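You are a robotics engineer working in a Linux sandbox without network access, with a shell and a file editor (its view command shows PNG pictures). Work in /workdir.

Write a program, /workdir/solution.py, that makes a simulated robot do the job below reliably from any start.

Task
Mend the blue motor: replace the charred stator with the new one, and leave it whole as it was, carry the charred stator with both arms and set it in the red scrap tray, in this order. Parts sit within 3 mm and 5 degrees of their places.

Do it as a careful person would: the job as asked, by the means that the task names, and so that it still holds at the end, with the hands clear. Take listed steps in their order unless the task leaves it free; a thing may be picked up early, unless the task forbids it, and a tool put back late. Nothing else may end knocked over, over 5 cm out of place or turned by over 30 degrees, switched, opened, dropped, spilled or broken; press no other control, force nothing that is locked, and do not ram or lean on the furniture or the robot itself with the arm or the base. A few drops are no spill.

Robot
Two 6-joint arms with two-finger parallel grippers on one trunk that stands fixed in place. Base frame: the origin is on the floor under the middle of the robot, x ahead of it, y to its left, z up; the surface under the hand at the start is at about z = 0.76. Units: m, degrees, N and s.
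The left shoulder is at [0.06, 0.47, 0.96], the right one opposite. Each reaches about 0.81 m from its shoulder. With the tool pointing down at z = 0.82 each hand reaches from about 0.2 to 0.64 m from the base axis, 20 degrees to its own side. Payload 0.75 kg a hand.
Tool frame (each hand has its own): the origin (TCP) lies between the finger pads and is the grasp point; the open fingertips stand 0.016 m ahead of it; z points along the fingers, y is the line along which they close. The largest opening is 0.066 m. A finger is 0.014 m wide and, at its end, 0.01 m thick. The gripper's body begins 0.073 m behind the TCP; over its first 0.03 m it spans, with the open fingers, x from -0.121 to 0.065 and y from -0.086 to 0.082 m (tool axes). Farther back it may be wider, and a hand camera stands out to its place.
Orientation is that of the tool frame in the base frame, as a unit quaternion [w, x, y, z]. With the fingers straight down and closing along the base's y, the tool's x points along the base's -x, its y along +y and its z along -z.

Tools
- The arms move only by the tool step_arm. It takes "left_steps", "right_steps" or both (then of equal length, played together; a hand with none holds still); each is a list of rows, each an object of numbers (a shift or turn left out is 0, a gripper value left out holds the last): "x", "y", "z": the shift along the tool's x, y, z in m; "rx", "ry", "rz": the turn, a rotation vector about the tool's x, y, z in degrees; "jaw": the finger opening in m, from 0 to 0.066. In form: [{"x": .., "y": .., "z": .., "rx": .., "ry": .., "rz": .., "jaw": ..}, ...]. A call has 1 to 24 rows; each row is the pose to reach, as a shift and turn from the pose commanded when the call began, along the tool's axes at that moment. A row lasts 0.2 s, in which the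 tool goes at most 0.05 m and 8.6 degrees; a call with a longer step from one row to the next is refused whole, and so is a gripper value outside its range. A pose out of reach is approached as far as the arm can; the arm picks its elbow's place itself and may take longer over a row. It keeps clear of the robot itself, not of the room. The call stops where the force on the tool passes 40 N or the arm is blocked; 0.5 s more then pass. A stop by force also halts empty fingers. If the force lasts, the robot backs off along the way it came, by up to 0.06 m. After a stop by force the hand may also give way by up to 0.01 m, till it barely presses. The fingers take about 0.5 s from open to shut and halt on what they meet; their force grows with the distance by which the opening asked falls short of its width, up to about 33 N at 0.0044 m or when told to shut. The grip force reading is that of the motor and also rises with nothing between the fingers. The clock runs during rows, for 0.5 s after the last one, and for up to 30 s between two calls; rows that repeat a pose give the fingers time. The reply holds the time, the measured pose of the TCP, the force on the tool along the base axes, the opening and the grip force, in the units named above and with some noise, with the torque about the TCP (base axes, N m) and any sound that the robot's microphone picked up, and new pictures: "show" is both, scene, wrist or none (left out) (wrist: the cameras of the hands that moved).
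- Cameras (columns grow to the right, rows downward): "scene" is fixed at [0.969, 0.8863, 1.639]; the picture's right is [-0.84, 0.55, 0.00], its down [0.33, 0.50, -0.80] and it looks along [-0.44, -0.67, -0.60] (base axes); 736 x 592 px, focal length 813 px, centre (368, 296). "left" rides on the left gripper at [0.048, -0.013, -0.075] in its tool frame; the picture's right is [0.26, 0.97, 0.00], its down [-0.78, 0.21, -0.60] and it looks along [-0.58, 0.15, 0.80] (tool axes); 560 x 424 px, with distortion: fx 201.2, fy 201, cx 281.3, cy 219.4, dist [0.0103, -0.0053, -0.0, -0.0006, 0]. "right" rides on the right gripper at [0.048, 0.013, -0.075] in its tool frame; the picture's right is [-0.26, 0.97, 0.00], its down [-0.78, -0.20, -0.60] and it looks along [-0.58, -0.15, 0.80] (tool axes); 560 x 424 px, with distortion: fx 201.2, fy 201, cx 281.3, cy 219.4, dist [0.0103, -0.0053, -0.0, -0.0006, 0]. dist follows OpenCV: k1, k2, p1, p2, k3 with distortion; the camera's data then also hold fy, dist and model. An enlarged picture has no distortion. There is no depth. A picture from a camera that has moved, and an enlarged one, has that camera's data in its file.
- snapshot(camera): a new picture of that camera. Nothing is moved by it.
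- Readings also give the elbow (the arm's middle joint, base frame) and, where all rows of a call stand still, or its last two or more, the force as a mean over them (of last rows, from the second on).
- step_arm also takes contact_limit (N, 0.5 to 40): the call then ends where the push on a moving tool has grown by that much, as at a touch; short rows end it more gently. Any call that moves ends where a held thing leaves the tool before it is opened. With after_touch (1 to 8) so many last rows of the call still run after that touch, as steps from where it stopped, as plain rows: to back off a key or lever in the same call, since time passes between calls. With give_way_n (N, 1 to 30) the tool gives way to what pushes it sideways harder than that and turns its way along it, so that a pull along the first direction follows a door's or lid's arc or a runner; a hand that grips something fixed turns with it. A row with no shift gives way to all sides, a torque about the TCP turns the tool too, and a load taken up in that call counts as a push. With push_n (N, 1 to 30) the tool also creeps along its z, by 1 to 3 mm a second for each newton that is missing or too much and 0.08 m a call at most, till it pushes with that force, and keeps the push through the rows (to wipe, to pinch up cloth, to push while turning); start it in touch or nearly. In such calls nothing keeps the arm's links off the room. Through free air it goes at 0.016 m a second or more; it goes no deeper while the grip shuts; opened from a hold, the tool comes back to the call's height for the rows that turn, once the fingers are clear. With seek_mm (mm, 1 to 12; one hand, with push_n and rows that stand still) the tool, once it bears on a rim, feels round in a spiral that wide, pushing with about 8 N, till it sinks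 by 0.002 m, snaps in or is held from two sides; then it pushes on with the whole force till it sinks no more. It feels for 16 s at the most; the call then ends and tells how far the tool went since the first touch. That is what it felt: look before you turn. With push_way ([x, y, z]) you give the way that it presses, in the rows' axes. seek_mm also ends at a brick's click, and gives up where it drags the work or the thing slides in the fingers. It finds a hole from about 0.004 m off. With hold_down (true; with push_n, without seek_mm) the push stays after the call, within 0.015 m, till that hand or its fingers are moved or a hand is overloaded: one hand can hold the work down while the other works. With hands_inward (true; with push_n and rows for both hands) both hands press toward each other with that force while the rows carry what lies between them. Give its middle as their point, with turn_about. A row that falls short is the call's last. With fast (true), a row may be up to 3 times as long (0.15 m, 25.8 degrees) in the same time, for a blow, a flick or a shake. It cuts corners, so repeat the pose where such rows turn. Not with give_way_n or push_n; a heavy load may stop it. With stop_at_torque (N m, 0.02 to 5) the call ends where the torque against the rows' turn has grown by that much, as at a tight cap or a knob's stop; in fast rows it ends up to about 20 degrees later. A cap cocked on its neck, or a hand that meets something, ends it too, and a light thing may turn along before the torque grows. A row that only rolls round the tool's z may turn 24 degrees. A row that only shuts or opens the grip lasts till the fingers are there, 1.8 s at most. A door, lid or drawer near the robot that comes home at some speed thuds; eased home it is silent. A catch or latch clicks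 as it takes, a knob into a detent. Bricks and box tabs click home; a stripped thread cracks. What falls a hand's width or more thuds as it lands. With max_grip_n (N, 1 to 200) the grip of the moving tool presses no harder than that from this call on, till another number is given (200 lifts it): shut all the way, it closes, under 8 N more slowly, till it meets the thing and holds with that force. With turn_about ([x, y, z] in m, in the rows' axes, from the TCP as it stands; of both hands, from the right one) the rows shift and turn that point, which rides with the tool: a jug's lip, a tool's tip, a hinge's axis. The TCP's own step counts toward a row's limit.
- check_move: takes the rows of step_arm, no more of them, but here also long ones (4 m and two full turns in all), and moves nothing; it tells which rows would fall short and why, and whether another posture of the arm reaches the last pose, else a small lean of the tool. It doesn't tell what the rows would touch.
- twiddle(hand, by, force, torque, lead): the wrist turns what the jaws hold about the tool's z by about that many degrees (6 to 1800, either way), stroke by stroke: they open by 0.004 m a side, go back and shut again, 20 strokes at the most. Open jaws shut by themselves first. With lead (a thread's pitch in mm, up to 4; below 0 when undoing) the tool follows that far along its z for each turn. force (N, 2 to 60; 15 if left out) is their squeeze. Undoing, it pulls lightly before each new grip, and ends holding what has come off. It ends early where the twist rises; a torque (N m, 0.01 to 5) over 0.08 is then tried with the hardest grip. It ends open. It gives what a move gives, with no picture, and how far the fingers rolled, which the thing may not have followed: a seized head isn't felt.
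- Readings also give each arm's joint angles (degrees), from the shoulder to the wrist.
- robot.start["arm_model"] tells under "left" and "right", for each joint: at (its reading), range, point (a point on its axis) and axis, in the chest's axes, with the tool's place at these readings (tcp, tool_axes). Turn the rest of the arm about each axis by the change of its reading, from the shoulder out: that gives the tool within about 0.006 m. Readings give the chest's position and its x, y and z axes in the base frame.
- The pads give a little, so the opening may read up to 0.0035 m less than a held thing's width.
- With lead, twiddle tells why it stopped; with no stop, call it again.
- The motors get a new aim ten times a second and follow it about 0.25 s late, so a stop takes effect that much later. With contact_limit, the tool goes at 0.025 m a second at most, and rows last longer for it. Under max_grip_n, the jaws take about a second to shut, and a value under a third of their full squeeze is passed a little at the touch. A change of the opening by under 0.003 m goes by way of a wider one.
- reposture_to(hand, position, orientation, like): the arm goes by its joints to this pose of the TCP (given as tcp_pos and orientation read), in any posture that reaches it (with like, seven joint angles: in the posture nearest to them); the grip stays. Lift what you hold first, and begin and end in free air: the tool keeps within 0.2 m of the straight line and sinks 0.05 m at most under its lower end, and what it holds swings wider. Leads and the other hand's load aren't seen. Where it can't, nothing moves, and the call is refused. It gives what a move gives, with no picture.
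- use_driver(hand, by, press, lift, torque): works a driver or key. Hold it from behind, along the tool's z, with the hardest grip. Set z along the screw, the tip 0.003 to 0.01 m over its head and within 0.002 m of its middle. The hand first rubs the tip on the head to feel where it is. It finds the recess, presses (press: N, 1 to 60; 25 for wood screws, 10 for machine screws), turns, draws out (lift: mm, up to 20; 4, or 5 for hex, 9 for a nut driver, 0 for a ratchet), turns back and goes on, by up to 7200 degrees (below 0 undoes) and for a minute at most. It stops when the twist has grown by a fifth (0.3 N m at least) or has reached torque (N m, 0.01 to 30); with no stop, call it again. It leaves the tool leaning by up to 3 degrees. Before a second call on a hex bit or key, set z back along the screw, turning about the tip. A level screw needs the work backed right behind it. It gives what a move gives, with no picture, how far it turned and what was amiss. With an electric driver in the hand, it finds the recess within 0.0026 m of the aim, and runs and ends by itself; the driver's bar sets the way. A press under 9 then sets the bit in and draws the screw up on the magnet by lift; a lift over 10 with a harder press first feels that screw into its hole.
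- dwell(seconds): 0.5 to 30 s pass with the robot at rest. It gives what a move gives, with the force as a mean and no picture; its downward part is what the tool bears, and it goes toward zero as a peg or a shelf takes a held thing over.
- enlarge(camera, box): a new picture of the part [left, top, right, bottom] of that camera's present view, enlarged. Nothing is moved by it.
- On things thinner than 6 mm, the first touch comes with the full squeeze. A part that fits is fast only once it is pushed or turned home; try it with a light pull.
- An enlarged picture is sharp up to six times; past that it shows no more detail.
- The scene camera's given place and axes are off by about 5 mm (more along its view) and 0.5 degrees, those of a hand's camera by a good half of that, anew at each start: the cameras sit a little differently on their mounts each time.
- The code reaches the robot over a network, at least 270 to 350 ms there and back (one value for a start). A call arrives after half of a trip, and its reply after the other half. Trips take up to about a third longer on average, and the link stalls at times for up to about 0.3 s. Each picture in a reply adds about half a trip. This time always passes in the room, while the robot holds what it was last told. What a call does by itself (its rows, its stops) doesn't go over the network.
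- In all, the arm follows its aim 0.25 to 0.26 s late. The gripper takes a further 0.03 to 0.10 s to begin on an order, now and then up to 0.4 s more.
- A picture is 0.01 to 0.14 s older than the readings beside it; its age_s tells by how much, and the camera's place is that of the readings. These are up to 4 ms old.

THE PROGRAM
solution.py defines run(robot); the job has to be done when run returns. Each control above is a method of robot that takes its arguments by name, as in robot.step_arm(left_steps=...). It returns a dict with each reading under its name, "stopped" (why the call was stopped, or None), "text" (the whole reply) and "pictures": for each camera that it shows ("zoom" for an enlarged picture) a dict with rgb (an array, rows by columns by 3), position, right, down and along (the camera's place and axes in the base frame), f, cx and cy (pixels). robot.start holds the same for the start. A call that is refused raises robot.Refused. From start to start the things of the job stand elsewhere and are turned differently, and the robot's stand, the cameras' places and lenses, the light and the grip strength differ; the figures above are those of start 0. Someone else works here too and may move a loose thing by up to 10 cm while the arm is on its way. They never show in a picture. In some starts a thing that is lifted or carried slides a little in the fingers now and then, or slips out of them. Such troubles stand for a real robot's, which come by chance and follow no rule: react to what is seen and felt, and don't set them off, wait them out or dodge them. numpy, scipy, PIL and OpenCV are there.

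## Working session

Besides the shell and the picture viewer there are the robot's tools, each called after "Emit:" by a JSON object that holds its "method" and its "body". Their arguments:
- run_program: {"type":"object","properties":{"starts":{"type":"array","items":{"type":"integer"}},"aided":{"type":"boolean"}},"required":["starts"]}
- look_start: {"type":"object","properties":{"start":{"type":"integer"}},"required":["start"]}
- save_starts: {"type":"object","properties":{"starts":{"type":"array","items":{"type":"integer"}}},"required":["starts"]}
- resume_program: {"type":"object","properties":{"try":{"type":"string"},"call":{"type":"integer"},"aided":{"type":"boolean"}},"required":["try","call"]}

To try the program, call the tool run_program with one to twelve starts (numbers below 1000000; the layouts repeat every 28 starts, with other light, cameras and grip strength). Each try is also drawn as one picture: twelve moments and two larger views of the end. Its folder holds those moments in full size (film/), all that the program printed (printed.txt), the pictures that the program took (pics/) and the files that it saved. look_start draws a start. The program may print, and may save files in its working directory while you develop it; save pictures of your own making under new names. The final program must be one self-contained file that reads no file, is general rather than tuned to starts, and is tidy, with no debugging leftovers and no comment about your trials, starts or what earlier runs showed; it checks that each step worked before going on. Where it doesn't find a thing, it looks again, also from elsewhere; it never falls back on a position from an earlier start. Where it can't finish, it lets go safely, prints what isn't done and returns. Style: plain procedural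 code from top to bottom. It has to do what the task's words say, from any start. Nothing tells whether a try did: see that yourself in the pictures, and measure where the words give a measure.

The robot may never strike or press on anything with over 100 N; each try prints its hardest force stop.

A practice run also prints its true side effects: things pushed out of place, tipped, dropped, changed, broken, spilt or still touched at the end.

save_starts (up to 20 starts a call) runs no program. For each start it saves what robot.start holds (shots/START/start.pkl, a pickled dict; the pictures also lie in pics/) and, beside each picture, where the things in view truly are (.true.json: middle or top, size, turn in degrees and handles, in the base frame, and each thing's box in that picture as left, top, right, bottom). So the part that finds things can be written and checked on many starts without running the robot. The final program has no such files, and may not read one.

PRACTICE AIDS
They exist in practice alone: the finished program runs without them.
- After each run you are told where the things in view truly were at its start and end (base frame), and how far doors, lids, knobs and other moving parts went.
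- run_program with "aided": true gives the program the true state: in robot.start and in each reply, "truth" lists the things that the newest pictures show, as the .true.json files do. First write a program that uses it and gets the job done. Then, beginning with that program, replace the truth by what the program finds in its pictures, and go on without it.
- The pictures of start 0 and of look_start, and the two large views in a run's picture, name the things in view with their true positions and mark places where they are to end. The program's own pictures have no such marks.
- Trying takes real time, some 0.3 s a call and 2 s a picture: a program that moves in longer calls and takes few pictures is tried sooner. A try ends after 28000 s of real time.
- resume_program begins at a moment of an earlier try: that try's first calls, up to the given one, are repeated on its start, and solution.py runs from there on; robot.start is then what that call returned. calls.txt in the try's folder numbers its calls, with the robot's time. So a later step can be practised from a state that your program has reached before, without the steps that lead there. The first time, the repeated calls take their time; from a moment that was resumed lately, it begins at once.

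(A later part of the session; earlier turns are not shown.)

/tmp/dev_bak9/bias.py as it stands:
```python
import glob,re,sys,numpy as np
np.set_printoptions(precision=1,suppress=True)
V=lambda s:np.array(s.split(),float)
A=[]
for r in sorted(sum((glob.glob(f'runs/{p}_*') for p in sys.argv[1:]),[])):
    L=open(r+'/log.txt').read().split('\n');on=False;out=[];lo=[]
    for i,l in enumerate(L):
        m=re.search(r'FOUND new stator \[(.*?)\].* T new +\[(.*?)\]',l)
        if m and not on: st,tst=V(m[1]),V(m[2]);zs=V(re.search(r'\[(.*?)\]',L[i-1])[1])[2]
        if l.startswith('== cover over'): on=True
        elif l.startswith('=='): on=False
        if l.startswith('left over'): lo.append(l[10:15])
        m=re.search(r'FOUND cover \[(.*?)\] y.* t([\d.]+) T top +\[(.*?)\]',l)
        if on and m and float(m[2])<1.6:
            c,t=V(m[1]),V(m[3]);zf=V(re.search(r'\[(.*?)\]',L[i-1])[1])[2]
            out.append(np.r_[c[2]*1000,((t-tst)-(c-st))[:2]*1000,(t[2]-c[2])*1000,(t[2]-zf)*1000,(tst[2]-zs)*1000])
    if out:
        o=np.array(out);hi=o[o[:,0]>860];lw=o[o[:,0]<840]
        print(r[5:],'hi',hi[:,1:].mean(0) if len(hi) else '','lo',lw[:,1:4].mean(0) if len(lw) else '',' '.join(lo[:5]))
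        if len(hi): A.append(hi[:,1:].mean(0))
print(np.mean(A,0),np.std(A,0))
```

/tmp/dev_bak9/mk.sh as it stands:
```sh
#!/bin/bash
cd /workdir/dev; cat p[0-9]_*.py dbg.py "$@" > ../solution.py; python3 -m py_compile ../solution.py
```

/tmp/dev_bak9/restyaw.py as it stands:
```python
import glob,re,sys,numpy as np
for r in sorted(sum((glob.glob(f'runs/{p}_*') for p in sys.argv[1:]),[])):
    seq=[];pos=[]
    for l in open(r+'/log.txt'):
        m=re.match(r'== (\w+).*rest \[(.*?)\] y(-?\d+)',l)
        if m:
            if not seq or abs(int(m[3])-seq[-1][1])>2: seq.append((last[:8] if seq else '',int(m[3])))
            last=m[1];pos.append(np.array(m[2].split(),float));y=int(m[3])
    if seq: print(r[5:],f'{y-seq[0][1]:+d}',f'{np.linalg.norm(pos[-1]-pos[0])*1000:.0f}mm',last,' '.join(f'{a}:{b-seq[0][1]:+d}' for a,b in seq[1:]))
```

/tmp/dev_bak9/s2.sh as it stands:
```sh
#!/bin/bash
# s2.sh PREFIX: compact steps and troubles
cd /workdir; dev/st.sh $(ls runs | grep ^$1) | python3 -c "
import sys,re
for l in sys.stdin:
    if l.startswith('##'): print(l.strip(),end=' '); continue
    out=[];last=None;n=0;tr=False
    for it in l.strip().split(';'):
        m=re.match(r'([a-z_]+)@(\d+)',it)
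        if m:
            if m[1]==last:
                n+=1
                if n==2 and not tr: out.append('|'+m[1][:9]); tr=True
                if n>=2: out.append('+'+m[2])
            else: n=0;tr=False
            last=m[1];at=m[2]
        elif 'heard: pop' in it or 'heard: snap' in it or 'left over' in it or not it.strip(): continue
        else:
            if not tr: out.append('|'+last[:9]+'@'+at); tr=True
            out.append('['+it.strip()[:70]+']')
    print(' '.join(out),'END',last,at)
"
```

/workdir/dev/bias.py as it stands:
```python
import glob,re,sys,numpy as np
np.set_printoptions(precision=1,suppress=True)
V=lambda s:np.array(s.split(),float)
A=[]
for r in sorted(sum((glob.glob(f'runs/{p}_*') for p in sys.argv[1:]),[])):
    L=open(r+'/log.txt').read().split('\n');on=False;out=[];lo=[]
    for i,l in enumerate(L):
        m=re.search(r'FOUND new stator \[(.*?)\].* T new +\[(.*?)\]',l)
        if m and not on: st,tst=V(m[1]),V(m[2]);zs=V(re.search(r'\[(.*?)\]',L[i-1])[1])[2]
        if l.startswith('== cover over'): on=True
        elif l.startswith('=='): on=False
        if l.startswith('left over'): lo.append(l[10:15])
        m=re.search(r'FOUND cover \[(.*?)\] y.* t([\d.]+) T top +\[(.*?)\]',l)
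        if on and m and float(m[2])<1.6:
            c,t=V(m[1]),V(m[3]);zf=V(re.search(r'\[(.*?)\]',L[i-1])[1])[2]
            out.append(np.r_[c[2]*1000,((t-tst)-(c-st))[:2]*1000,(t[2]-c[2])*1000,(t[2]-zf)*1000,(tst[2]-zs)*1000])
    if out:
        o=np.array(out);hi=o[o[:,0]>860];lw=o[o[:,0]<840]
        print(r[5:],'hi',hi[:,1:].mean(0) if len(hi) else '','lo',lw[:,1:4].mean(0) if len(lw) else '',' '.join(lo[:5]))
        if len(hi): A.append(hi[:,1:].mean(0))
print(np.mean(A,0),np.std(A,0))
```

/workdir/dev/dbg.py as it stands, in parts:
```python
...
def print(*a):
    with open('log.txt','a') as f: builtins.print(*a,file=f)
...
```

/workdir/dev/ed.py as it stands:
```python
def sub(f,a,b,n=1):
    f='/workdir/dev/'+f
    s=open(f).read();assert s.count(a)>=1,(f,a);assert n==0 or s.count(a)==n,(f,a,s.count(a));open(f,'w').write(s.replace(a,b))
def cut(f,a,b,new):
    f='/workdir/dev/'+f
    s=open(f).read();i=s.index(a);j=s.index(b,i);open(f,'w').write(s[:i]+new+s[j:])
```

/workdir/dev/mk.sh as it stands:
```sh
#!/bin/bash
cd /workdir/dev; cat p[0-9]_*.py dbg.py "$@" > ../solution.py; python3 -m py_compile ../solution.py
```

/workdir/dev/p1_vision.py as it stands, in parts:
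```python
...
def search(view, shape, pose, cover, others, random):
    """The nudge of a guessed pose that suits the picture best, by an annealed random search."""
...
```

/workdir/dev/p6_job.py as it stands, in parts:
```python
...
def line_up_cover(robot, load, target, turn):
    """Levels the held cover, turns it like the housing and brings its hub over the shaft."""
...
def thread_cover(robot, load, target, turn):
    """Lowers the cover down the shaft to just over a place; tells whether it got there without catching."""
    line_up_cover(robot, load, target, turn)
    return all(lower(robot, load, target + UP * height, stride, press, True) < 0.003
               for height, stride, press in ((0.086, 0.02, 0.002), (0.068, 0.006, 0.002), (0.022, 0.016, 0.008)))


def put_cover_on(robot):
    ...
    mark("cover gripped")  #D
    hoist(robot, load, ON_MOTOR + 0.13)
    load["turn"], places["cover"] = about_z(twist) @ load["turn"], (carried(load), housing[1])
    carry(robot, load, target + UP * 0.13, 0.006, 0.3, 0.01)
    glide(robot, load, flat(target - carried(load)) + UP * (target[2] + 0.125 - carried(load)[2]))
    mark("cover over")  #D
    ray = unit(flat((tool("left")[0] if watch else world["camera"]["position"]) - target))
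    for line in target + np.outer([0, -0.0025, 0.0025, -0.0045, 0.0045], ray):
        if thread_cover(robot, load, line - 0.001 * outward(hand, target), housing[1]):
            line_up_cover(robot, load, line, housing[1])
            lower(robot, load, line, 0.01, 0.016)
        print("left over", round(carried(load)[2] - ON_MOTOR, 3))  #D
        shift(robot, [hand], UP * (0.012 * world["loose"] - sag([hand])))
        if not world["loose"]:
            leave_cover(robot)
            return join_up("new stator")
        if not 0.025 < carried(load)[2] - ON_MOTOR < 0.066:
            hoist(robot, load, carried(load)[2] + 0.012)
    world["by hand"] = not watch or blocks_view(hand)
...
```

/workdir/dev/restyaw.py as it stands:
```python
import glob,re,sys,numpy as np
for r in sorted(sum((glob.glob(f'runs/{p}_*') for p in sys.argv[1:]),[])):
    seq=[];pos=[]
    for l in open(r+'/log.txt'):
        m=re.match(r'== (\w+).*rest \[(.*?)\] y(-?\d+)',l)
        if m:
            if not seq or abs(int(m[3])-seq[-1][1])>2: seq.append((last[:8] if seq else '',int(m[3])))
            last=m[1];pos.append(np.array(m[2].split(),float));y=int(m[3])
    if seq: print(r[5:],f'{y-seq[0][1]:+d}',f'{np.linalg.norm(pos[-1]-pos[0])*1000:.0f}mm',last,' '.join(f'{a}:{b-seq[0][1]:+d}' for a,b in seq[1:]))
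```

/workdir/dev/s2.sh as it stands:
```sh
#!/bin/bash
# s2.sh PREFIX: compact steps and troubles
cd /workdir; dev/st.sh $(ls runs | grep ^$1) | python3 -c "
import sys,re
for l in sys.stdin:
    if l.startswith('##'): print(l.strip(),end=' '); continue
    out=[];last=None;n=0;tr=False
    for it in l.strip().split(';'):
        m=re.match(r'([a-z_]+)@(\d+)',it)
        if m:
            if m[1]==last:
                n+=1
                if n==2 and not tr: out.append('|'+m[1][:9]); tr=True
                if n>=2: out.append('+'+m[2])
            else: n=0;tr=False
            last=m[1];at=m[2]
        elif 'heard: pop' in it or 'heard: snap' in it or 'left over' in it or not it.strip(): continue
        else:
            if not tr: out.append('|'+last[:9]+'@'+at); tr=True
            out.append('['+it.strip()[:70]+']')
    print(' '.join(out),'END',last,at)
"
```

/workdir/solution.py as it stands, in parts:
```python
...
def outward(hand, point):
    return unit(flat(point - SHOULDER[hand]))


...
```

Emit:
{"method": "run_program", "body": {"starts": [492,408,436,464,401,402,403,405,409,410,413,414], "aided": true}}

```text
start 492: the program ran to its end; ended at 966 s after 553 calls; force stops 0; side effects: none; picture: runs/063_start492/film.png
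truly, at the start (base frame, m): blue fan bottom cover middle [0.585, -0.268, 0.778], turned -109.0 degrees; new stator middle [0.571, -0.017, 0.853], turned -76.0 degrees; blue fan top cover middle [0.585, -0.268, 0.818], turned -109.0 degrees; charred stator middle [0.585, -0.268, 0.837], turned -109.0 degrees; scrap top [0.616, 0.275, 0.764], turned -92.0 degrees; stator rest middle [0.571, -0.017, 0.775], turned -76.0 degrees; red scrap tray middle [0.616, 0.275, 0.777], turned -92.0 degrees; black cone middle [0.56, -0.83, 0.778], turned -90.0 degrees
truly, at the end (base frame, m): blue fan bottom cover middle [0.588, -0.275, 0.778], turned -112.0 degrees; new stator middle [0.588, -0.275, 0.837], turned -111.0 degrees; blue fan top cover middle [0.588, -0.275, 0.818], turned -111.0 degrees; charred stator middle [0.604, 0.245, 0.836], turned -93.0 degrees; scrap top [0.616, 0.27, 0.764], turned -92.0 degrees; red scrap tray middle [0.616, 0.27, 0.777], turned -92.0 degrees
truly, parts that move: tare key slides from 0 (shut) to 2 (open) mm: -0 at the start, -0 to -0 on the way, -0 at the end; turn counter turns from 0 (shut) to 360 (open) degrees: 0 at the start, 0 to 0 on the way, 0 at the end; combination pliers handle turns from 0 (shut) to 32 (open) degrees: 0 at the start, 0 to 0 on the way, 0 at the end

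start 408: the program ran to its end; ended at 1006 s after 606 calls; force stops 0; side effects: none; picture: runs/063_start408/film.png
truly, at the start (base frame, m): blue fan bottom cover middle [0.585, -0.268, 0.778], turned -109.0 degrees; new stator middle [0.571, -0.017, 0.853], turned -76.0 degrees; blue fan top cover middle [0.585, -0.268, 0.818], turned -109.0 degrees; charred stator middle [0.585, -0.268, 0.837], turned -109.0 degrees; scrap top [0.616, 0.275, 0.764], turned -92.0 degrees; stator rest middle [0.571, -0.017, 0.775], turned -76.0 degrees; black cone middle [0.56, -0.83, 0.778], turned -90.0 degrees
truly, at the end (base frame, m): blue fan bottom cover middle [0.588, -0.279, 0.778], turned -111.0 degrees; new stator middle [0.588, -0.279, 0.837], turned -110.0 degrees; blue fan top cover middle [0.588, -0.279, 0.818], turned -111.0 degrees; charred stator middle [0.605, 0.247, 0.836], turned -93.0 degrees; scrap top [0.615, 0.271, 0.764], turned -91.0 degrees; red scrap tray middle [0.615, 0.271, 0.777], turned -91.0 degrees
truly, parts that move: tare key slides from 0 (shut) to 2 (open) mm: -0 at the start, -0 to -0 on the way, -0 at the end; turn counter turns from 0 (shut) to 360 (open) degrees: 0 at the start, 0 to 0 on the way, 0 at the end; combination pliers handle turns from 0 (shut) to 32 (open) degrees: 0 at the start, 0 to 0 on the way, 0 at the end

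start 436: the program ran to its end; ended at 936 s after 535 calls; force stops 1, the hardest at 40 N; side effects: none; picture: runs/063_start436/film.png
truly, at the start (base frame, m): blue fan bottom cover middle [0.585, -0.268, 0.778], turned -109.0 degrees; new stator middle [0.571, -0.017, 0.853], turned -76.0 degrees; blue fan top cover middle [0.585, -0.268, 0.818], turned -109.0 degrees; charred stator middle [0.585, -0.268, 0.837], turned -109.0 degrees; scrap top [0.616, 0.275, 0.764], turned -92.0 degrees; stator rest middle [0.571, -0.017, 0.775], turned -76.0 degrees; red scrap tray middle [0.616, 0.275, 0.777], turned -92.0 degrees
truly, at the end (base frame, m): blue fan bottom cover middle [0.586, -0.274, 0.778], turned -111.0 degrees; new stator middle [0.586, -0.274, 0.837], turned -111.0 degrees; blue fan top cover middle [0.586, -0.274, 0.818], turned -111.0 degrees; charred stator middle [0.609, 0.256, 0.836], turned -93.0 degrees; scrap top [0.617, 0.279, 0.764], turned -91.0 degrees; red scrap tray middle [0.617, 0.279, 0.777], turned -91.0 degrees
truly, parts that move: tare key slides from 0 (shut) to 2 (open) mm: -0 at the start, -0 to -0 on the way, -0 at the end; turn counter turns from 0 (shut) to 360 (open) degrees: 0 at the start, 0 to 0 on the way, 0 at the end; combination pliers handle turns from 0 (shut) to 32 (open) degrees: 0 at the start, 0 to 0 on the way, 0 at the end

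start 464: the program ran to its end; ended at 1270 s after 775 calls; force stops 1, the hardest at 40 N; side effects: none; picture: runs/063_start464/film.png
truly, at the start (base frame, m): blue fan bottom cover middle [0.585, -0.268, 0.778], turned -109.0 degrees; new stator middle [0.571, -0.017, 0.853], turned -76.0 degrees; blue fan top cover middle [0.585, -0.268, 0.818], turned -109.0 degrees; charred stator middle [0.585, -0.268, 0.837], turned -109.0 degrees; scrap top [0.616, 0.275, 0.764], turned -92.0 degrees; stator rest middle [0.571, -0.017, 0.775], turned -76.0 degrees
truly, at the end (base frame, m): blue fan bottom cover middle [0.585, -0.27, 0.778], turned -109.0 degrees; new stator middle [0.585, -0.27, 0.837], turned -107.0 degrees; blue fan top cover middle [0.585, -0.27, 0.818], turned -108.0 degrees; charred stator middle [0.61, 0.26, 0.836], turned -90.0 degrees; scrap top [0.62, 0.283, 0.764], turned -90.0 degrees; red scrap tray middle [0.62, 0.283, 0.777], turned -90.0 degrees
truly, parts that move: tare key slides from 0 (shut) to 2 (open) mm: -0 at the start, -0 to -0 on the way, -0 at the end; turn counter turns from 0 (shut) to 360 (open) degrees: 0 at the start, 0 to 0 on the way, 0 at the end; combination pliers handle turns from 0 (shut) to 32 (open) degrees: 0 at the start, 0 to 0 on the way, 0 at the end

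start 401: the program ran to its end; ended at 868 s after 499 calls; force stops 0; side effects: none; picture: runs/063_start401/film.png
truly, at the start (base frame, m): blue fan bottom cover middle [0.534, -0.257, 0.778], turned -98.0 degrees; new stator middle [0.577, -0.058, 0.853], turned -91.0 degrees; blue fan top cover middle [0.534, -0.257, 0.818], turned -98.0 degrees; charred stator middle [0.534, -0.257, 0.837], turned -98.0 degrees; scrap top [0.589, 0.173, 0.764], turned -92.0 degrees; stator rest middle [0.578, -0.058, 0.775], turned -91.0 degrees; red scrap tray middle [0.589, 0.173, 0.777], turned -92.0 degrees; wire brush middle [0.735, 0.07, 0.78], turned 87.0 degrees
truly, at the end (base frame, m): blue fan bottom cover middle [0.536, -0.253, 0.778], turned -99.0 degrees; new stator middle [0.536, -0.253, 0.837], turned -98.0 degrees; blue fan top cover middle [0.536, -0.253, 0.818], turned -98.0 degrees; charred stator middle [0.573, 0.151, 0.836], turned -71.0 degrees; red scrap tray middle [0.588, 0.175, 0.777], turned -92.0 degrees
truly, parts that move: tare key slides from 0 (shut) to 2 (open) mm: -0 at the start, -0 to -0 on the way, -0 at the end

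start 402: the program ran to its end; ended at 886 s after 515 calls; force stops 0; side effects: none; picture: runs/063_start402/film.png
truly, at the start (base frame, m): blue fan bottom cover middle [0.551, -0.234, 0.778], turned -95.0 degrees; new stator middle [0.53, 0.024, 0.853], turned -94.0 degrees; blue fan top cover middle [0.551, -0.234, 0.818], turned -95.0 degrees; charred stator middle [0.551, -0.234, 0.837], turned -95.0 degrees; scrap top [0.592, 0.274, 0.764], turned -88.0 degrees; stator rest middle [0.53, 0.024, 0.775], turned -94.0 degrees; red scrap tray middle [0.592, 0.274, 0.777], turned -88.0 degrees
truly, at the end (base frame, m): blue fan bottom cover middle [0.554, -0.233, 0.778], turned -96.0 degrees; new stator middle [0.554, -0.233, 0.837], turned -96.0 degrees; blue fan top cover middle [0.554, -0.233, 0.818], turned -95.0 degrees; charred stator middle [0.586, 0.256, 0.836], turned -64.0 degrees; scrap top [0.596, 0.279, 0.764], turned -86.0 degrees; red scrap tray middle [0.596, 0.279, 0.777], turned -86.0 degrees
truly, parts that move: tare key slides from 0 (shut) to 2 (open) mm: -0 at the start, -0 to -0 on the way, -0 at the end; turn counter turns from 0 (shut) to 360 (open) degrees: 0 at the start, 0 to 0 on the way, 0 at the end

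start 403: the program ran to its end; ended at 852 s after 467 calls; force stops 0; side effects: none; picture: runs/063_start403/film.png
truly, at the start (base frame, m): blue fan bottom cover middle [0.509, -0.346, 0.778], turned -91.0 degrees; new stator middle [0.524, -0.048, 0.853], turned -117.0 degrees; blue fan top cover middle [0.509, -0.346, 0.818], turned -91.0 degrees; charred stator middle [0.509, -0.346, 0.837], turned -91.0 degrees; scrap top [0.51, 0.207, 0.764], turned -87.0 degrees; stator rest middle [0.524, -0.048, 0.775], turned -117.0 degrees; red scrap tray middle [0.51, 0.207, 0.777], turned -87.0 degrees
truly, at the end (base frame, m): blue fan bottom cover middle [0.509, -0.344, 0.778], turned -92.0 degrees; new stator middle [0.509, -0.344, 0.837], turned -91.0 degrees; blue fan top cover middle [0.509, -0.344, 0.818], turned -92.0 degrees; charred stator middle [0.497, 0.178, 0.836], turned -72.0 degrees; scrap top [0.506, 0.201, 0.764], turned -88.0 degrees; red scrap tray middle [0.506, 0.201, 0.777], turned -88.0 degrees
truly, parts that move: tare key slides from 0 (shut) to 2 (open) mm: -0 at the start, -0 to -0 on the way, -0 at the end; turn counter turns from 0 (shut) to 360 (open) degrees: 0 at the start, 0 to 0 on the way, 0 at the end

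start 405: the program ran to its end; ended at 786 s after 451 calls; force stops 0; side effects: none; picture: runs/063_start405/film.png
truly, at the start (base frame, m): blue fan bottom cover middle [0.502, -0.195, 0.778], turned -98.0 degrees; new stator middle [0.548, 0.027, 0.853], turned -96.0 degrees; blue fan top cover middle [0.502, -0.195, 0.818], turned -98.0 degrees; charred stator middle [0.502, -0.195, 0.837], turned -98.0 degrees; scrap top [0.548, 0.297, 0.764], turned -90.0 degrees; stator rest middle [0.548, 0.027, 0.775], turned -96.0 degrees; red scrap tray middle [0.548, 0.297, 0.777], turned -90.0 degrees; wire brush middle [0.685, 0.17, 0.78], turned 87.0 degrees
truly, at the end (base frame, m): blue fan bottom cover middle [0.509, -0.203, 0.778], turned -98.0 degrees; new stator middle [0.51, -0.203, 0.837], turned -98.0 degrees; blue fan top cover middle [0.509, -0.203, 0.818], turned -99.0 degrees; charred stator middle [0.533, 0.266, 0.836], turned -72.0 degrees; scrap top [0.543, 0.29, 0.764], turned -91.0 degrees; red scrap tray middle [0.543, 0.29, 0.777], turned -91.0 degrees
truly, parts that move: tare key slides from 0 (shut) to 2 (open) mm: -0 at the start, -0 to -0 on the way, -0 at the end; turn counter turns from 0 (shut) to 360 (open) degrees: 0 at the start, 0 to 0 on the way, 0 at the end; combination pliers handle turns from 0 (shut) to 32 (open) degrees: 0 at the start, 0 to 0 on the way, 0 at the end

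start 409: the program ran to its end; ended at 891 s after 492 calls; force stops 0; side effects: none; picture: runs/063_start409/film.png
truly, at the start (base frame, m): blue fan bottom cover middle [0.56, -0.219, 0.778], turned -89.0 degrees; new stator middle [0.558, -0.013, 0.853], turned -81.0 degrees; blue fan top cover middle [0.56, -0.219, 0.818], turned -89.0 degrees; charred stator middle [0.559, -0.219, 0.837], turned -89.0 degrees; scrap top [0.572, 0.24, 0.764], turned -86.0 degrees; stator rest middle [0.558, -0.013, 0.775], turned -81.0 degrees; grey fan top cover middle [0.808, -0.428, 0.833], turned 130.0 degrees; tare key middle [0.754, -0.192, 0.781], slid to -0.0 (shut 0.0, open 0.002); grey fan stator middle [0.808, -0.428, 0.853], turned 130.0 degrees
truly, at the end (base frame, m): blue fan bottom cover middle [0.564, -0.222, 0.778], turned -90.0 degrees; new stator middle [0.564, -0.223, 0.837], turned -89.0 degrees; blue fan top cover middle [0.564, -0.222, 0.818], turned -89.0 degrees; charred stator middle [0.565, 0.219, 0.836], turned -68.0 degrees; scrap top [0.575, 0.24, 0.764], turned -85.0 degrees; red scrap tray middle [0.575, 0.24, 0.777], turned -85.0 degrees
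truly, parts that move: tare key slides from 0 (shut) to 2 (open) mm: -0 at the start, -0 to -0 on the way, -0 at the end; turn counter turns from 0 (shut) to 360 (open) degrees: 0 at the start, 0 to 0 on the way, 0 at the end

start 410: the program ran to its end; ended at 715 s after 411 calls; force stops 0; side effects: none; picture: runs/063_start410/film.png
truly, at the start (base frame, m): blue fan bottom cover middle [0.472, -0.22, 0.778], turned -77.0 degrees; new stator middle [0.557, -0.005, 0.853], turned -78.0 degrees; blue fan top cover middle [0.472, -0.22, 0.818], turned -77.0 degrees; charred stator middle [0.472, -0.22, 0.837], turned -77.0 degrees; scrap top [0.527, 0.293, 0.764], turned -105.0 degrees; stator rest middle [0.557, -0.005, 0.775], turned -78.0 degrees; red scrap tray middle [0.527, 0.293, 0.777], turned -105.0 degrees; grey fan top cover middle [0.758, -0.378, 0.833], turned 130.0 degrees; grey fan stator middle [0.758, -0.378, 0.853], turned 130.0 degrees; tare key middle [0.704, -0.142, 0.781], slid to -0.0 (shut 0.0, open 0.002); grey fan bottom cover middle [0.758, -0.378, 0.794], turned 130.0 degrees; wire brush middle [0.685, 0.17, 0.78], turned 87.0 degrees; notebook middle [0.79, -0.341, 0.768], turned 50.0 degrees; wire scale middle [0.794, -0.175, 0.777], turned 70.0 degrees
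truly, at the end (base frame, m): blue fan bottom cover middle [0.474, -0.221, 0.778], turned -77.0 degrees; new stator middle [0.474, -0.221, 0.837], turned -77.0 degrees; blue fan top cover middle [0.474, -0.221, 0.818], turned -77.0 degrees; charred stator middle [0.511, 0.271, 0.836], turned -57.0 degrees; scrap top [0.527, 0.292, 0.764], turned -104.0 degrees; red scrap tray middle [0.527, 0.292, 0.777], turned -104.0 degrees
truly, parts that move: tare key slides from 0 (shut) to 2 (open) mm: -0 at the start, -0 to -0 on the way, -0 at the end; turn counter turns from 0 (shut) to 360 (open) degrees: 0 at the start, 0 to 0 on the way, 0 at the end

start 413: the program ran to its end; ended at 842 s after 488 calls; force stops 0; side effects: none; picture: runs/063_start413/film.png
truly, at the start (base frame, m): blue fan bottom cover middle [0.561, -0.223, 0.778], turned -89.0 degrees; new stator middle [0.557, -0.002, 0.853], turned -98.0 degrees; blue fan top cover middle [0.561, -0.223, 0.818], turned -89.0 degrees; charred stator middle [0.561, -0.223, 0.837], turned -89.0 degrees; scrap top [0.585, 0.239, 0.764], turned -88.0 degrees; stator rest middle [0.557, -0.002, 0.775], turned -98.0 degrees; red scrap tray middle [0.585, 0.239, 0.777], turned -88.0 degrees; wire brush middle [0.735, 0.12, 0.78], turned 87.0 degrees
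truly, at the end (base frame, m): blue fan bottom cover middle [0.563, -0.224, 0.778], turned -90.0 degrees; new stator middle [0.563, -0.224, 0.837], turned -89.0 degrees; blue fan top cover middle [0.563, -0.224, 0.818], turned -90.0 degrees; charred stator middle [0.577, 0.22, 0.836], turned -66.0 degrees; scrap top [0.587, 0.242, 0.764], turned -88.0 degrees; red scrap tray middle [0.587, 0.242, 0.777], turned -88.0 degrees
truly, parts that move: tare key slides from 0 (shut) to 2 (open) mm: -0 at the start, -0 to -0 on the way, -0 at the end; turn counter turns from 0 (shut) to 360 (open) degrees: 0 at the start, 0 to 0 on the way, 0 at the end

start 414: the program ran to its end; ended at 911 s after 513 calls; force stops 0; side effects: none; picture: runs/063_start414/film.png
truly, at the start (base frame, m): blue fan bottom cover middle [0.511, -0.199, 0.778], turned -94.0 degrees; new stator middle [0.508, 0.046, 0.853], turned -112.0 degrees; blue fan top cover middle [0.511, -0.199, 0.818], turned -94.0 degrees; charred stator middle [0.511, -0.199, 0.837], turned -94.0 degrees; scrap top [0.541, 0.29, 0.764], turned -86.0 degrees; stator rest middle [0.508, 0.046, 0.775], turned -112.0 degrees; red scrap tray middle [0.541, 0.29, 0.777], turned -86.0 degrees; tare key middle [0.704, -0.142, 0.781], slid to -0.0 (shut 0.0, open 0.002); wire brush middle [0.685, 0.17, 0.78], turned 87.0 degrees; grey fan top cover middle [0.758, -0.378, 0.833], turned 130.0 degrees; grey fan stator middle [0.758, -0.378, 0.853], turned 130.0 degrees
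truly, at the end (base frame, m): blue fan bottom cover middle [0.511, -0.196, 0.778], turned -94.0 degrees; new stator middle [0.511, -0.196, 0.837], turned -95.0 degrees; blue fan top cover middle [0.511, -0.196, 0.818], turned -95.0 degrees; charred stator middle [0.53, 0.263, 0.836], turned -70.0 degrees; scrap top [0.537, 0.287, 0.764], turned -86.0 degrees; red scrap tray middle [0.537, 0.287, 0.777], turned -86.0 degrees; stator rest middle [0.515, 0.045, 0.775], turned -107.0 degrees
truly, parts that move: tare key slides from 0 (shut) to 2 (open) mm: -0 at the start, -0 to -0 on the way, -0 at the end; turn counter turns from 0 (shut) to 360 (open) degrees: 0 at the start, 0 to 0 on the way, 0 at the end; combination pliers handle turns from 0 (shut) to 32 (open) degrees: 0 at the start, 0 to 0 on the way, 0 at the end; winder crank turns from 0 (shut) to 360 (open) degrees: 0 at the start, 0 to 0 on the way, 0 at the end
```

```bash
cd /workdir; rm -rf /tmp/dev_bak10; cp -r dev /tmp/dev_bak10; dev/s2.sh 063 | sed 's/\[the commanded pose[^]]*\]//g' | cut -c1-1100; python3 dev/bias.py 063; grep -h "left over" runs/063_start464/log.txt | tr '\n' ' '; python3 dev/restyaw.py 063 062 056 | tail -3 | cut -c1-300
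```

```text
## 063_start401  END end 499
## 063_start402 |close_mot@230 [STOP 422.9 stopped in row 6 (right hand): the held thing left the tool]  [Trouble: the cover slipped out of the fingers] +315 END end 515
## 063_start403  END end 467
## 063_start405 |tray_home@412 [left hand out of reach, approached as far as the arm can: row 1 (row 1] [short by 0.0 m and 3.0 degree] END end 451
## 063_start408 |push_rest +78 |open_moto@81 [Trouble: the cover slipped out of the fingers] +169 END end 606
## 063_start409  END end 492
## 063_start410  END end 411
## 063_start413  END end 488
## 063_start414 |close_mot@223 [Trouble: the right hand doesn't see the cover] +298 |clear_res +366 END end 513
## 063_start436 |put_in_ne@156 [STOP 331.9 stopped in row 11 (left hand): the force on the tool passed]  END end 535
## 063_start464 |push_rest +80 +101 |put_in_ne@204 [STOP 391.7 stopped in row 9 (left hand): the force on the tool passed ]  |motor_hom +599 END end 775
## 063_start492 |open_moto@64 [Trouble: the cover slipped out of the fingers] [STOP 218.4 stopped in row 14 (right hand): the held thing left the too]  [Trouble: the cover slipped out of the fingers] +140 END end 553
063_start401 hi [-0.9 -0.6 -0.8 -0.8  0. ] lo [ 0.3 -0.1 -0.9] -0.00
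063_start402 hi [-1.2 -0.6 -0.6 -1.  -0.8] lo [ 0.5  0.1 -0.8] -0.0
063_start403 hi [ 0.4 -0.6 -0.8 -2.3 -1.3] lo [ 0.6 -0.2 -1.1] 0.0
063_start405 hi [-0.2  0.7  0.3  0.  -0.1] lo [1.  1.2 0.4] -0.00
063_start408 hi [ 1.5  0.4  1.4 -0.  -0.5] lo [0.8 0.1 0.7] -0.00 -0.00
063_start409 hi [-0.2 -0.5 -0.8 -1.2 -0.8] lo [-0.8 -0.2 -1.5] 0.075 0.0
063_start410 hi [ 1.3  0.8  1.5  1.1 -0.5] lo [1.6 1.2 1.3] -0.00
063_start413 hi [-2.2 -0.1 -0.9 -2.7 -0.1] lo [-1.2  0.2 -1.9] 0.001
063_start414 hi [ 0.8  0.   0.3 -1.6 -1.6] lo [ 0.7  0.9 -0.5] -0.00
063_start436 hi [-1.2 -2.1 -2.1 -2.4 -0.5] lo [-1.2 -1.2 -2.6] 0.076 0.077 0.01
063_start464 hi [-1.9 -0.7 -0.4 -1.6  0.2] lo [-0.8 -1.2 -1.6] 0.076 0.076 0.009 0.011 0.012
063_start492 hi [ 1.1 -1.8  0.8 -0.9 -2.4] lo [ 0.8 -0.9 -0.5] -0.00
[-0.2 -0.4 -0.2 -1.1 -0.7] [1.2 0.8 1.  1.1 0.7]
left over 0.076 left over 0.076 left over 0.009 left over 0.011 left over 0.012 left over 0.075 left over -0.001 063_start436 +17 13mm end gripped:+3 over:+7 rest_hom:+16
063_start464 +7 2mm end cover:+3 clear_re:-4 rest_hom:+9
063_start492 +2 8mm end push_res:+3 clear_re:+7 rest_hom:+1
```

```bash
cd /workdir; awk '/== cover over/{f=1} f' runs/063_start408/log.txt | grep -E "left over|FOUND|==|TEXT|V .*motor" | cut -c1-150 | sed -n 1,24p; echo; awk '/== cover over/{f=1} f' runs/063_start464/log.txt | grep -E "^  g|left over|FOUND cover|==" | grep -B9 -E "left over 0.009" | cut -c1-175;  awk '/== cover over/{f=1} f' runs/063_start436/log.txt | grep -E "^  g|left over|FOUND cover|==" | grep -B9 -E "left over 0.01" | cut -c1-175
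```

```text
== cover over call 348 t=563.3 top  [ 0.531 -0.108  0.927] y-112 t6 | bott [ 0.525 -0.109  0.76 ] y-111 t0 | char [0.515  0.121  0.7595] y-94 t0 | new
   FOUND cover [ 0.5324 -0.1141  0.9253] y-110.9 t5.6 T top  [ 0.531 -0.108  0.927] y-112 t6
   FOUND cover [ 0.5239 -0.1171  0.9222] y-111.0 t0.6 T top  [ 0.524 -0.111  0.924] y-111 t1
   FOUND cover [ 0.5278 -0.115   0.9231] y-111.0 t0.4 T top  [ 0.527 -0.109  0.924] y-111 t0
   FOUND cover [ 0.525  -0.1138  0.8142] y-109.5 t0.2 T top  [ 0.524 -0.108  0.815] y-110 t0
   FOUND cover [ 0.5238 -0.1159  0.8113] y-110.0 t0.5 T top  [ 0.523 -0.11   0.812] y-110 t1
   FOUND cover [ 0.5247 -0.1151  0.8102] y-110.5 t0.5 T top  [ 0.524 -0.109  0.811] y-111 t1
left over -0.001
   TEXT 613.9 heard: pop
   FOUND cover [ 0.5271 -0.1127  0.8126] y-111.0 t1.3 T top  [ 0.526 -0.107  0.813] y-111 t1
   FOUND cover [ 0.5258 -0.1147  0.8152] y-111.0 t0.5 T top  [ 0.525 -0.109  0.816] y-111 t0
   FOUND cover [ 0.5252 -0.1155  0.8173] y-110.5 t0.2 T top  [ 0.524 -0.11   0.818] y-110 t0
   FOUND cover [ 0.5251 -0.1156  0.8176] y-110.5 t0.2 T top  [ 0.524 -0.11   0.818] y-110 t0
   TEXT 631.1 heard: snap
left over -0.001
== close_motor call 402 t=643.2 top  [ 0.525 -0.109  0.796] y-111 t0 | bott [ 0.525 -0.109  0.76 ] y-110 t0 | char [0.515  0.121  0.7595] y-94 t0 | ne
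   V 81 c405 scene motor 1.28 [ 0.527  -0.1138  0.7972] lean [-0.1  0. ]
   FOUND motor [ 0.526  -0.1144  0.796 ] y-110.5 t0.1 T top  [ 0.525 -0.109  0.796] y-111 t0
== motor_home call 405 t=647.8 top  [ 0.525 -0.109  0.796] y-111 t0 | bott [ 0.525 -0.109  0.76 ] y-110 t0 | char [0.515  0.121  0.7595] y-94 t0 | new
   V 82 c406 scene motor 1.27 [ 0.527  -0.1138  0.7972] lean [-0.1  0. ]
   FOUND motor [ 0.526  -0.1144  0.796 ] y-110.5 t0.1 T top  [ 0.525 -0.109  0.796] y-111 t0
   V 83 c409 hand motor 1.25 [ 0.5215 -0.1165  0.7979] lean [0.7 0.8]
   V 84 c411 hand motor 1.23 [ 0.5218 -0.1134  0.7976] lean [0.6 0.2]
   V 85 c413 hand motor 1.19 [ 0.524  -0.1137  0.7972] lean [-0.   0.1]

  g 381 [ 0.5227 -0.1122  0.8166] r F[-7 -6 -2] lag[ 5  4 13] o42.6 T top  [ 0.521 -0.107  0.815] y-107 t0 | bott [ 0.523 -0.107  0.76 ] y-108 t0
   FOUND cover [ 0.5229 -0.1122  0.8166] y-107.5 t0.5 T top  [ 0.521 -0.107  0.814] y-107 t0
  g 383 [ 0.5243 -0.1109  0.8152] r F[-3 -2 -1] lag[ 6  4 14] o42.6 T top  [ 0.522 -0.106  0.813] y-108 t0 | bott [ 0.523 -0.107  0.76 ] y-108 t0
   FOUND cover [ 0.5236 -0.1112  0.8154] y-107.5 t0.4 T top  [ 0.522 -0.106  0.813] y-108 t0
  g 385 [ 0.5268 -0.1105  0.8091] r F[-1 -1  1] lag[ 4  3 11] o42.6 T top  [ 0.524 -0.105  0.807] y-107 t1 | bott [ 0.523 -0.107  0.76 ] y-108 t0
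  g 386 [ 0.5278 -0.1101  0.8067] r F[-1 -1  8] lag[1 2 3] o42.6 T top  [ 0.524 -0.105  0.805] y-107 t4 | bott [ 0.523 -0.107  0.76 ] y-108 t0
  g 387 [ 0.5277 -0.1105  0.8057] r F[-10  -7  11] lag[ 0  1 -4] o42.6 T top  [ 0.524 -0.105  0.804] y-107 t5 | bott [ 0.523 -0.106  0.76 ] y-108 t0
  g 388 [ 0.5279 -0.1103  0.8055] r F[-7 -7 18] lag[ -2   1 -10] o42.6 T top  [ 0.524 -0.105  0.804] y-107 t5 | bott [ 0.523 -0.106  0.76 ] y-108 t0
  g 389 [ 0.5281 -0.1103  0.8054] r F[-10  -7  21] lag[ -4   0 -17] o42.6 T top  [ 0.524 -0.105  0.804] y-107 t5 | bott [ 0.523 -0.106  0.76 ] y-108 t0
left over 0.009
  g 323 [ 0.5271 -0.1172  0.8108] r F[-6 -5 -2] lag[ 4  5 12] o42.1 T top  [ 0.524 -0.112  0.808] y-108 t0 | bott [ 0.526 -0.111  0.76 ] y-108 t0
   FOUND cover [ 0.5267 -0.1176  0.8108] y-107.5 t0.4 T top  [ 0.524 -0.112  0.808] y-108 t0
  g 325 [ 0.5285 -0.1161  0.8095] r F[-8 -7 -2] lag[ 5  5 14] o42.1 T top  [ 0.526 -0.111  0.807] y-108 t0 | bott [ 0.526 -0.111  0.76 ] y-108 t0
   FOUND cover [ 0.5284 -0.1161  0.8095] y-108.5 t0.3 T top  [ 0.526 -0.111  0.807] y-108 t0
  g 327 [ 0.5317 -0.1147  0.8076] r F[-5 -4  5] lag[2 4 6] o42.1 T top  [ 0.528 -0.11   0.805] y-108 t3 | bott [ 0.526 -0.111  0.76 ] y-108 t0
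  g 328 [ 0.5331 -0.1144  0.8063] r F[-3 -2 12] lag[-1  2 -2] o42.1 T top  [ 0.528 -0.11   0.805] y-108 t5 | bott [ 0.526 -0.111  0.76 ] y-108 t0
  g 329 [ 0.5329 -0.1142  0.8061] r F[-9 -8 15] lag[-3  1 -9] o42.1 T top  [ 0.528 -0.11   0.804] y-108 t5 | bott [ 0.526 -0.111  0.76 ] y-108 t0
  g 330 [ 0.5323 -0.1146  0.8058] r F[-9 -8 18] lag[ -5   0 -16] o42.1 T top  [ 0.528 -0.11   0.804] y-108 t5 | bott [ 0.527 -0.111  0.76 ] y-108 t0
  g 331 [ 0.5326 -0.1147  0.8055] r F[-4 -3 25] lag[ -7  -1 -22] o42.1 T top  [ 0.528 -0.11   0.804] y-108 t5 | bott [ 0.527 -0.111  0.76 ] y-108 t0
left over 0.01
```

```bash
cd /workdir; cat > dev/drift.py <<'E'
import glob,re,sys,numpy as np
np.set_printoptions(precision=1,suppress=True)
V=lambda s:np.array(s.split(),float)
hi=[];lo=[]
for r in sorted(sum((glob.glob(f'runs/{p}_*') for p in sys.argv[1:]),[])):
    L=[l for l in open(r+'/log.txt').read().split('\n') if re.match(r'  g |left over|   hub \[|== ',l)]
    on=False;lag=None
    for i,l in enumerate(L):
        if l.startswith('== cover over'): on=True
        elif l.startswith('=='): on=False
        if not(on and l.startswith('   hub')): continue
        j=i+1;G=[]
        while j<len(L) and L[j].startswith('  g'):
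            m=re.search(r'g \d+ \[(.*?)\].*top +\[(.*?)\].*bott \[(.*?)\]',L[j]);G.append([V(m[k]) for k in(1,2,3)]);j+=1
        if len(G)<3: continue
        p=V(re.search(r'\[(.*?)\]',l)[1]);o=p[:2]-[0.06,-0.47];o/=np.linalg.norm(o);B=np.array([o,[-o[1],o[0]]])
        res=L[j][10:15] if L[j].startswith('left') else 'on'
        z=0.877 if p[2]>0.86 else 0.8085
        g=next((g for g in G if g[0][2]<z),G[-1])
        (hi if p[2]>0.86 else lo).append((B@(g[0]-p)[:2]*1000,B@(g[1]-g[2])[:2]*1000,res,r[5:],p[0]))
for n,A in(('hi',hi),('lo',lo)):
    ok=[a for a in A if a[2]=='on' or abs(float(a[2]))<0.003 or float(a[2])>1];bad=[a for a in A if not any(a is b for b in ok)]
    for t,S in(('ok',ok),('bad',bad)):
        print(n,t,len(S),'drift',np.mean([a[0] for a in S],0),np.std([a[0] for a in S],0),'true',np.mean([a[1] for a in S],0),np.std([a[1] for a in S],0))
    print('  ',' '.join(f'{a[2]}:{a[1].round().astype(int)}'.replace('[ ','[') for a in bad))
    print('   OK',' '.join(f'{a[1].round().astype(int)}'.replace('[ ','[') for a in ok))
E
python3 dev/drift.py 049 052 053 056 062 063
```

```text
hi ok 75 drift [-0.1 -0.1] [1.2 1. ] true [-0.7  0.1] [1.9 1.2]
hi bad 33 drift [0.5 0.1] [1.3 1.3] true [-1.7  2.4] [2.7 4. ]
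   0.079:[-7 -4] 0.073:[3 2] 0.093:[-3 15] 0.094:[-3 12] 0.082:[-2 11] 0.077:[-4  0] 0.073:[1 1] 0.073:[2 4] 0.073:[2 4] 0.073:[4 3] 0.073:[0 1] 0.073:[2 2] 0.073:[2 4] 0.078:[-2  3] 0.078:[-5  2] 0.077:[-3 -1] 0.078:[-7 -1] 0.076:[0 4] 0.077:[0 5] 0.076:[-3  0] 0.078:[-4  1] 0.058:[0 1] 0.076:[-3 -1] 0.076:[1 -3] 0.075:[-1  3] 0.075:[0 -4] 0.075:[0 5] 0.075:[-3  0] 0.076:[-2  0] 0.077:[-6 -1] 0.076:[-3  5] 0.076:[-6  1] 0.075:[-3  3]
   OK [-1 -2] [-1  0] [0 -1] [1 0] [-2  0] [1 0] [0 0] [-3  0] [-1 -2] [0 1] [-3  0] [-1 -1] [2 -2] [3 0] [1 1] [7 0] [1 1] [1 1] [-1 -1] [-1  0] [-1  1] [-2  1] [1 -1] [1 -1] [0 -1] [-3 -1] [1 3] [0 1] [0 2] [1 2] [1 2] [4 1] [1 1] [0 1] [1 2] [-1 -1] [0 0] [-1  0] [-2  1] [-1  0] [2 -3] [-2 -2] [-1  1] [-2  2] [-1  0] [1 2] [-3  1] [-2  1] [-3 -2] [-3  1] [0 1] [-1  0] [-1 -1] [-3  1] [-1  0] [-2  1] [1 1] [-3 -2] [-2  1] [-1 -1] [-1  0] [0 0] [-3  1] [-3  0] [-1 -2] [-2  1] [0 1] [-6 -1] [0 0] [-2 -1] [-1  0] [-1 -1] [-3  1] [-1 -2] [-3  0]
lo ok 64 drift [ 1.1 -0.2] [1.3 0.7] true [0.4 0. ] [1.9 0.7]
lo bad 6 drift [ 3.1 -0.6] [1.7 0.6] true [ 2.5 -0. ] [2.3 0.6]
   -1.11:[1 -1] -9.99:[0 0] 0.01:[2 0] 0.009:[2 1] 0.011:[3 0] 0.012:[7 0]
   OK [1 1] [0 0] [1 -1] [-1  1] [-1  1] [1 0] [2 0] [-1  1] [-1 -1] [0 0] [0 0] [0 0] [1 0] [3 1] [-1  1] [-1  1] [-1 -1] [0 0] [-1 -1] [-1  0] [0 0] [1 2] [-1 -1] [-1 -1] [-1  1] [0 0] [-1  0] [1 -2] [0 0] [1 0] [-1  0] [-1  1] [1 1] [1 1] [1 0] [-1 -1] [1 2] [1 2] [1 0] [0 0] [3 0] [1 1] [0 0] [-1  1] [-1  1] [0 0] [-2 -1] [2 -1] [0 0] [1 -1] [0 0] [1 0] [1 0] [1 -1] [4 -1] [4 0] [-1  0] [-3  0] [0 0] [-1  1] [0 0] [11 -1] [2 -1] [-2  0]
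```

```bash
cd /workdir/dev; cat > /tmp/e.py <<'E'
from ed import *
sub('p6_job.py','''        if thread_cover(robot, load, line - 0.001 * outward(hand, target), housing[1]):
            line_up_cover(robot, load, line, housing[1])
''','''        if thread_cover(robot, load, line, housing[1]):
            line = line - 0.001 * outward(hand, target)     # a pressing arm stretches
            line_up_cover(robot, load, line, housing[1])
''')
E
PYTHONPATH=. python3 /tmp/e.py && ./mk.sh e0.py; grep -n 'def put_cover_on' -A36 ../solution.py
```

```text
1489:def put_cover_on(robot):
1490-    """Sets the cover on, hole over hole, and presses it until it snaps home.
1491-
1492-    If it catches, it tries lines nearer to the camera and farther from it: that is where a picture tells least.
1493-    """
1494-    hand, housing, cover = "right", find(robot, "housing", BENCH), places["cover"]
1495-    target, twist = at_height(find_stator(robot, "new stator")[0], ON_MOTOR), wrap(yaw_of(housing) - yaw_of(cover), 120)
1496-    pitch = max(easy_pitch(hand, cover[0] + UP * 0.05), easy_pitch(hand, target + UP * 0.19))
1497-    watch = world["by hand"] and watch_motor(robot)
1498-    load = take_cover(robot, "cover", pitch, bearing(hand, target) - twist)
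1499-    load["watch"] = watch
1500-    mark("cover gripped")  #D
1501-    hoist(robot, load, ON_MOTOR + 0.13)
1502-    load["turn"], places["cover"] = about_z(twist) @ load["turn"], (carried(load), housing[1])
1503-    carry(robot, load, target + UP * 0.13, 0.006, 0.3, 0.01)
1504-    glide(robot, load, flat(target - carried(load)) + UP * (target[2] + 0.125 - carried(load)[2]))
1505-    mark("cover over")  #D
1506-    ray = unit(flat((tool("left")[0] if watch else world["camera"]["position"]) - target))
1507-    for line in target + np.outer([0, -0.0025, 0.0025, -0.0045, 0.0045], ray):
1508-        if thread_cover(robot, load, line, housing[1]):
1509-            line = line - 0.001 * outward(hand, target)     # a pressing arm stretches
1510-            line_up_cover(robot, load, line, housing[1])
1511-            lower(robot, load, line, 0.01, 0.016)
1512-        print("left over", round(carried(load)[2] - ON_MOTOR, 3))  #D
1513-        shift(robot, [hand], UP * (0.012 * world["loose"] - sag([hand])))
1514-        if not world["loose"]:
1515-            leave_cover(robot)
1516-            return join_up("new stator")
1517-        if not 0.025 < carried(load)[2] - ON_MOTOR < 0.066:
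1518-            hoist(robot, load, carried(load)[2] + 0.012)
1519-    world["by hand"] = not watch or blocks_view(hand)
1520-    park_cover(robot, load)
1521-
1522-
1523-def close_motor(robot):
1524-    """Puts the cover on. Where that goes wrong, lays it aside again and checks the stator before the next try."""
1525-    cover = find_cover(robot, "new stator")
```

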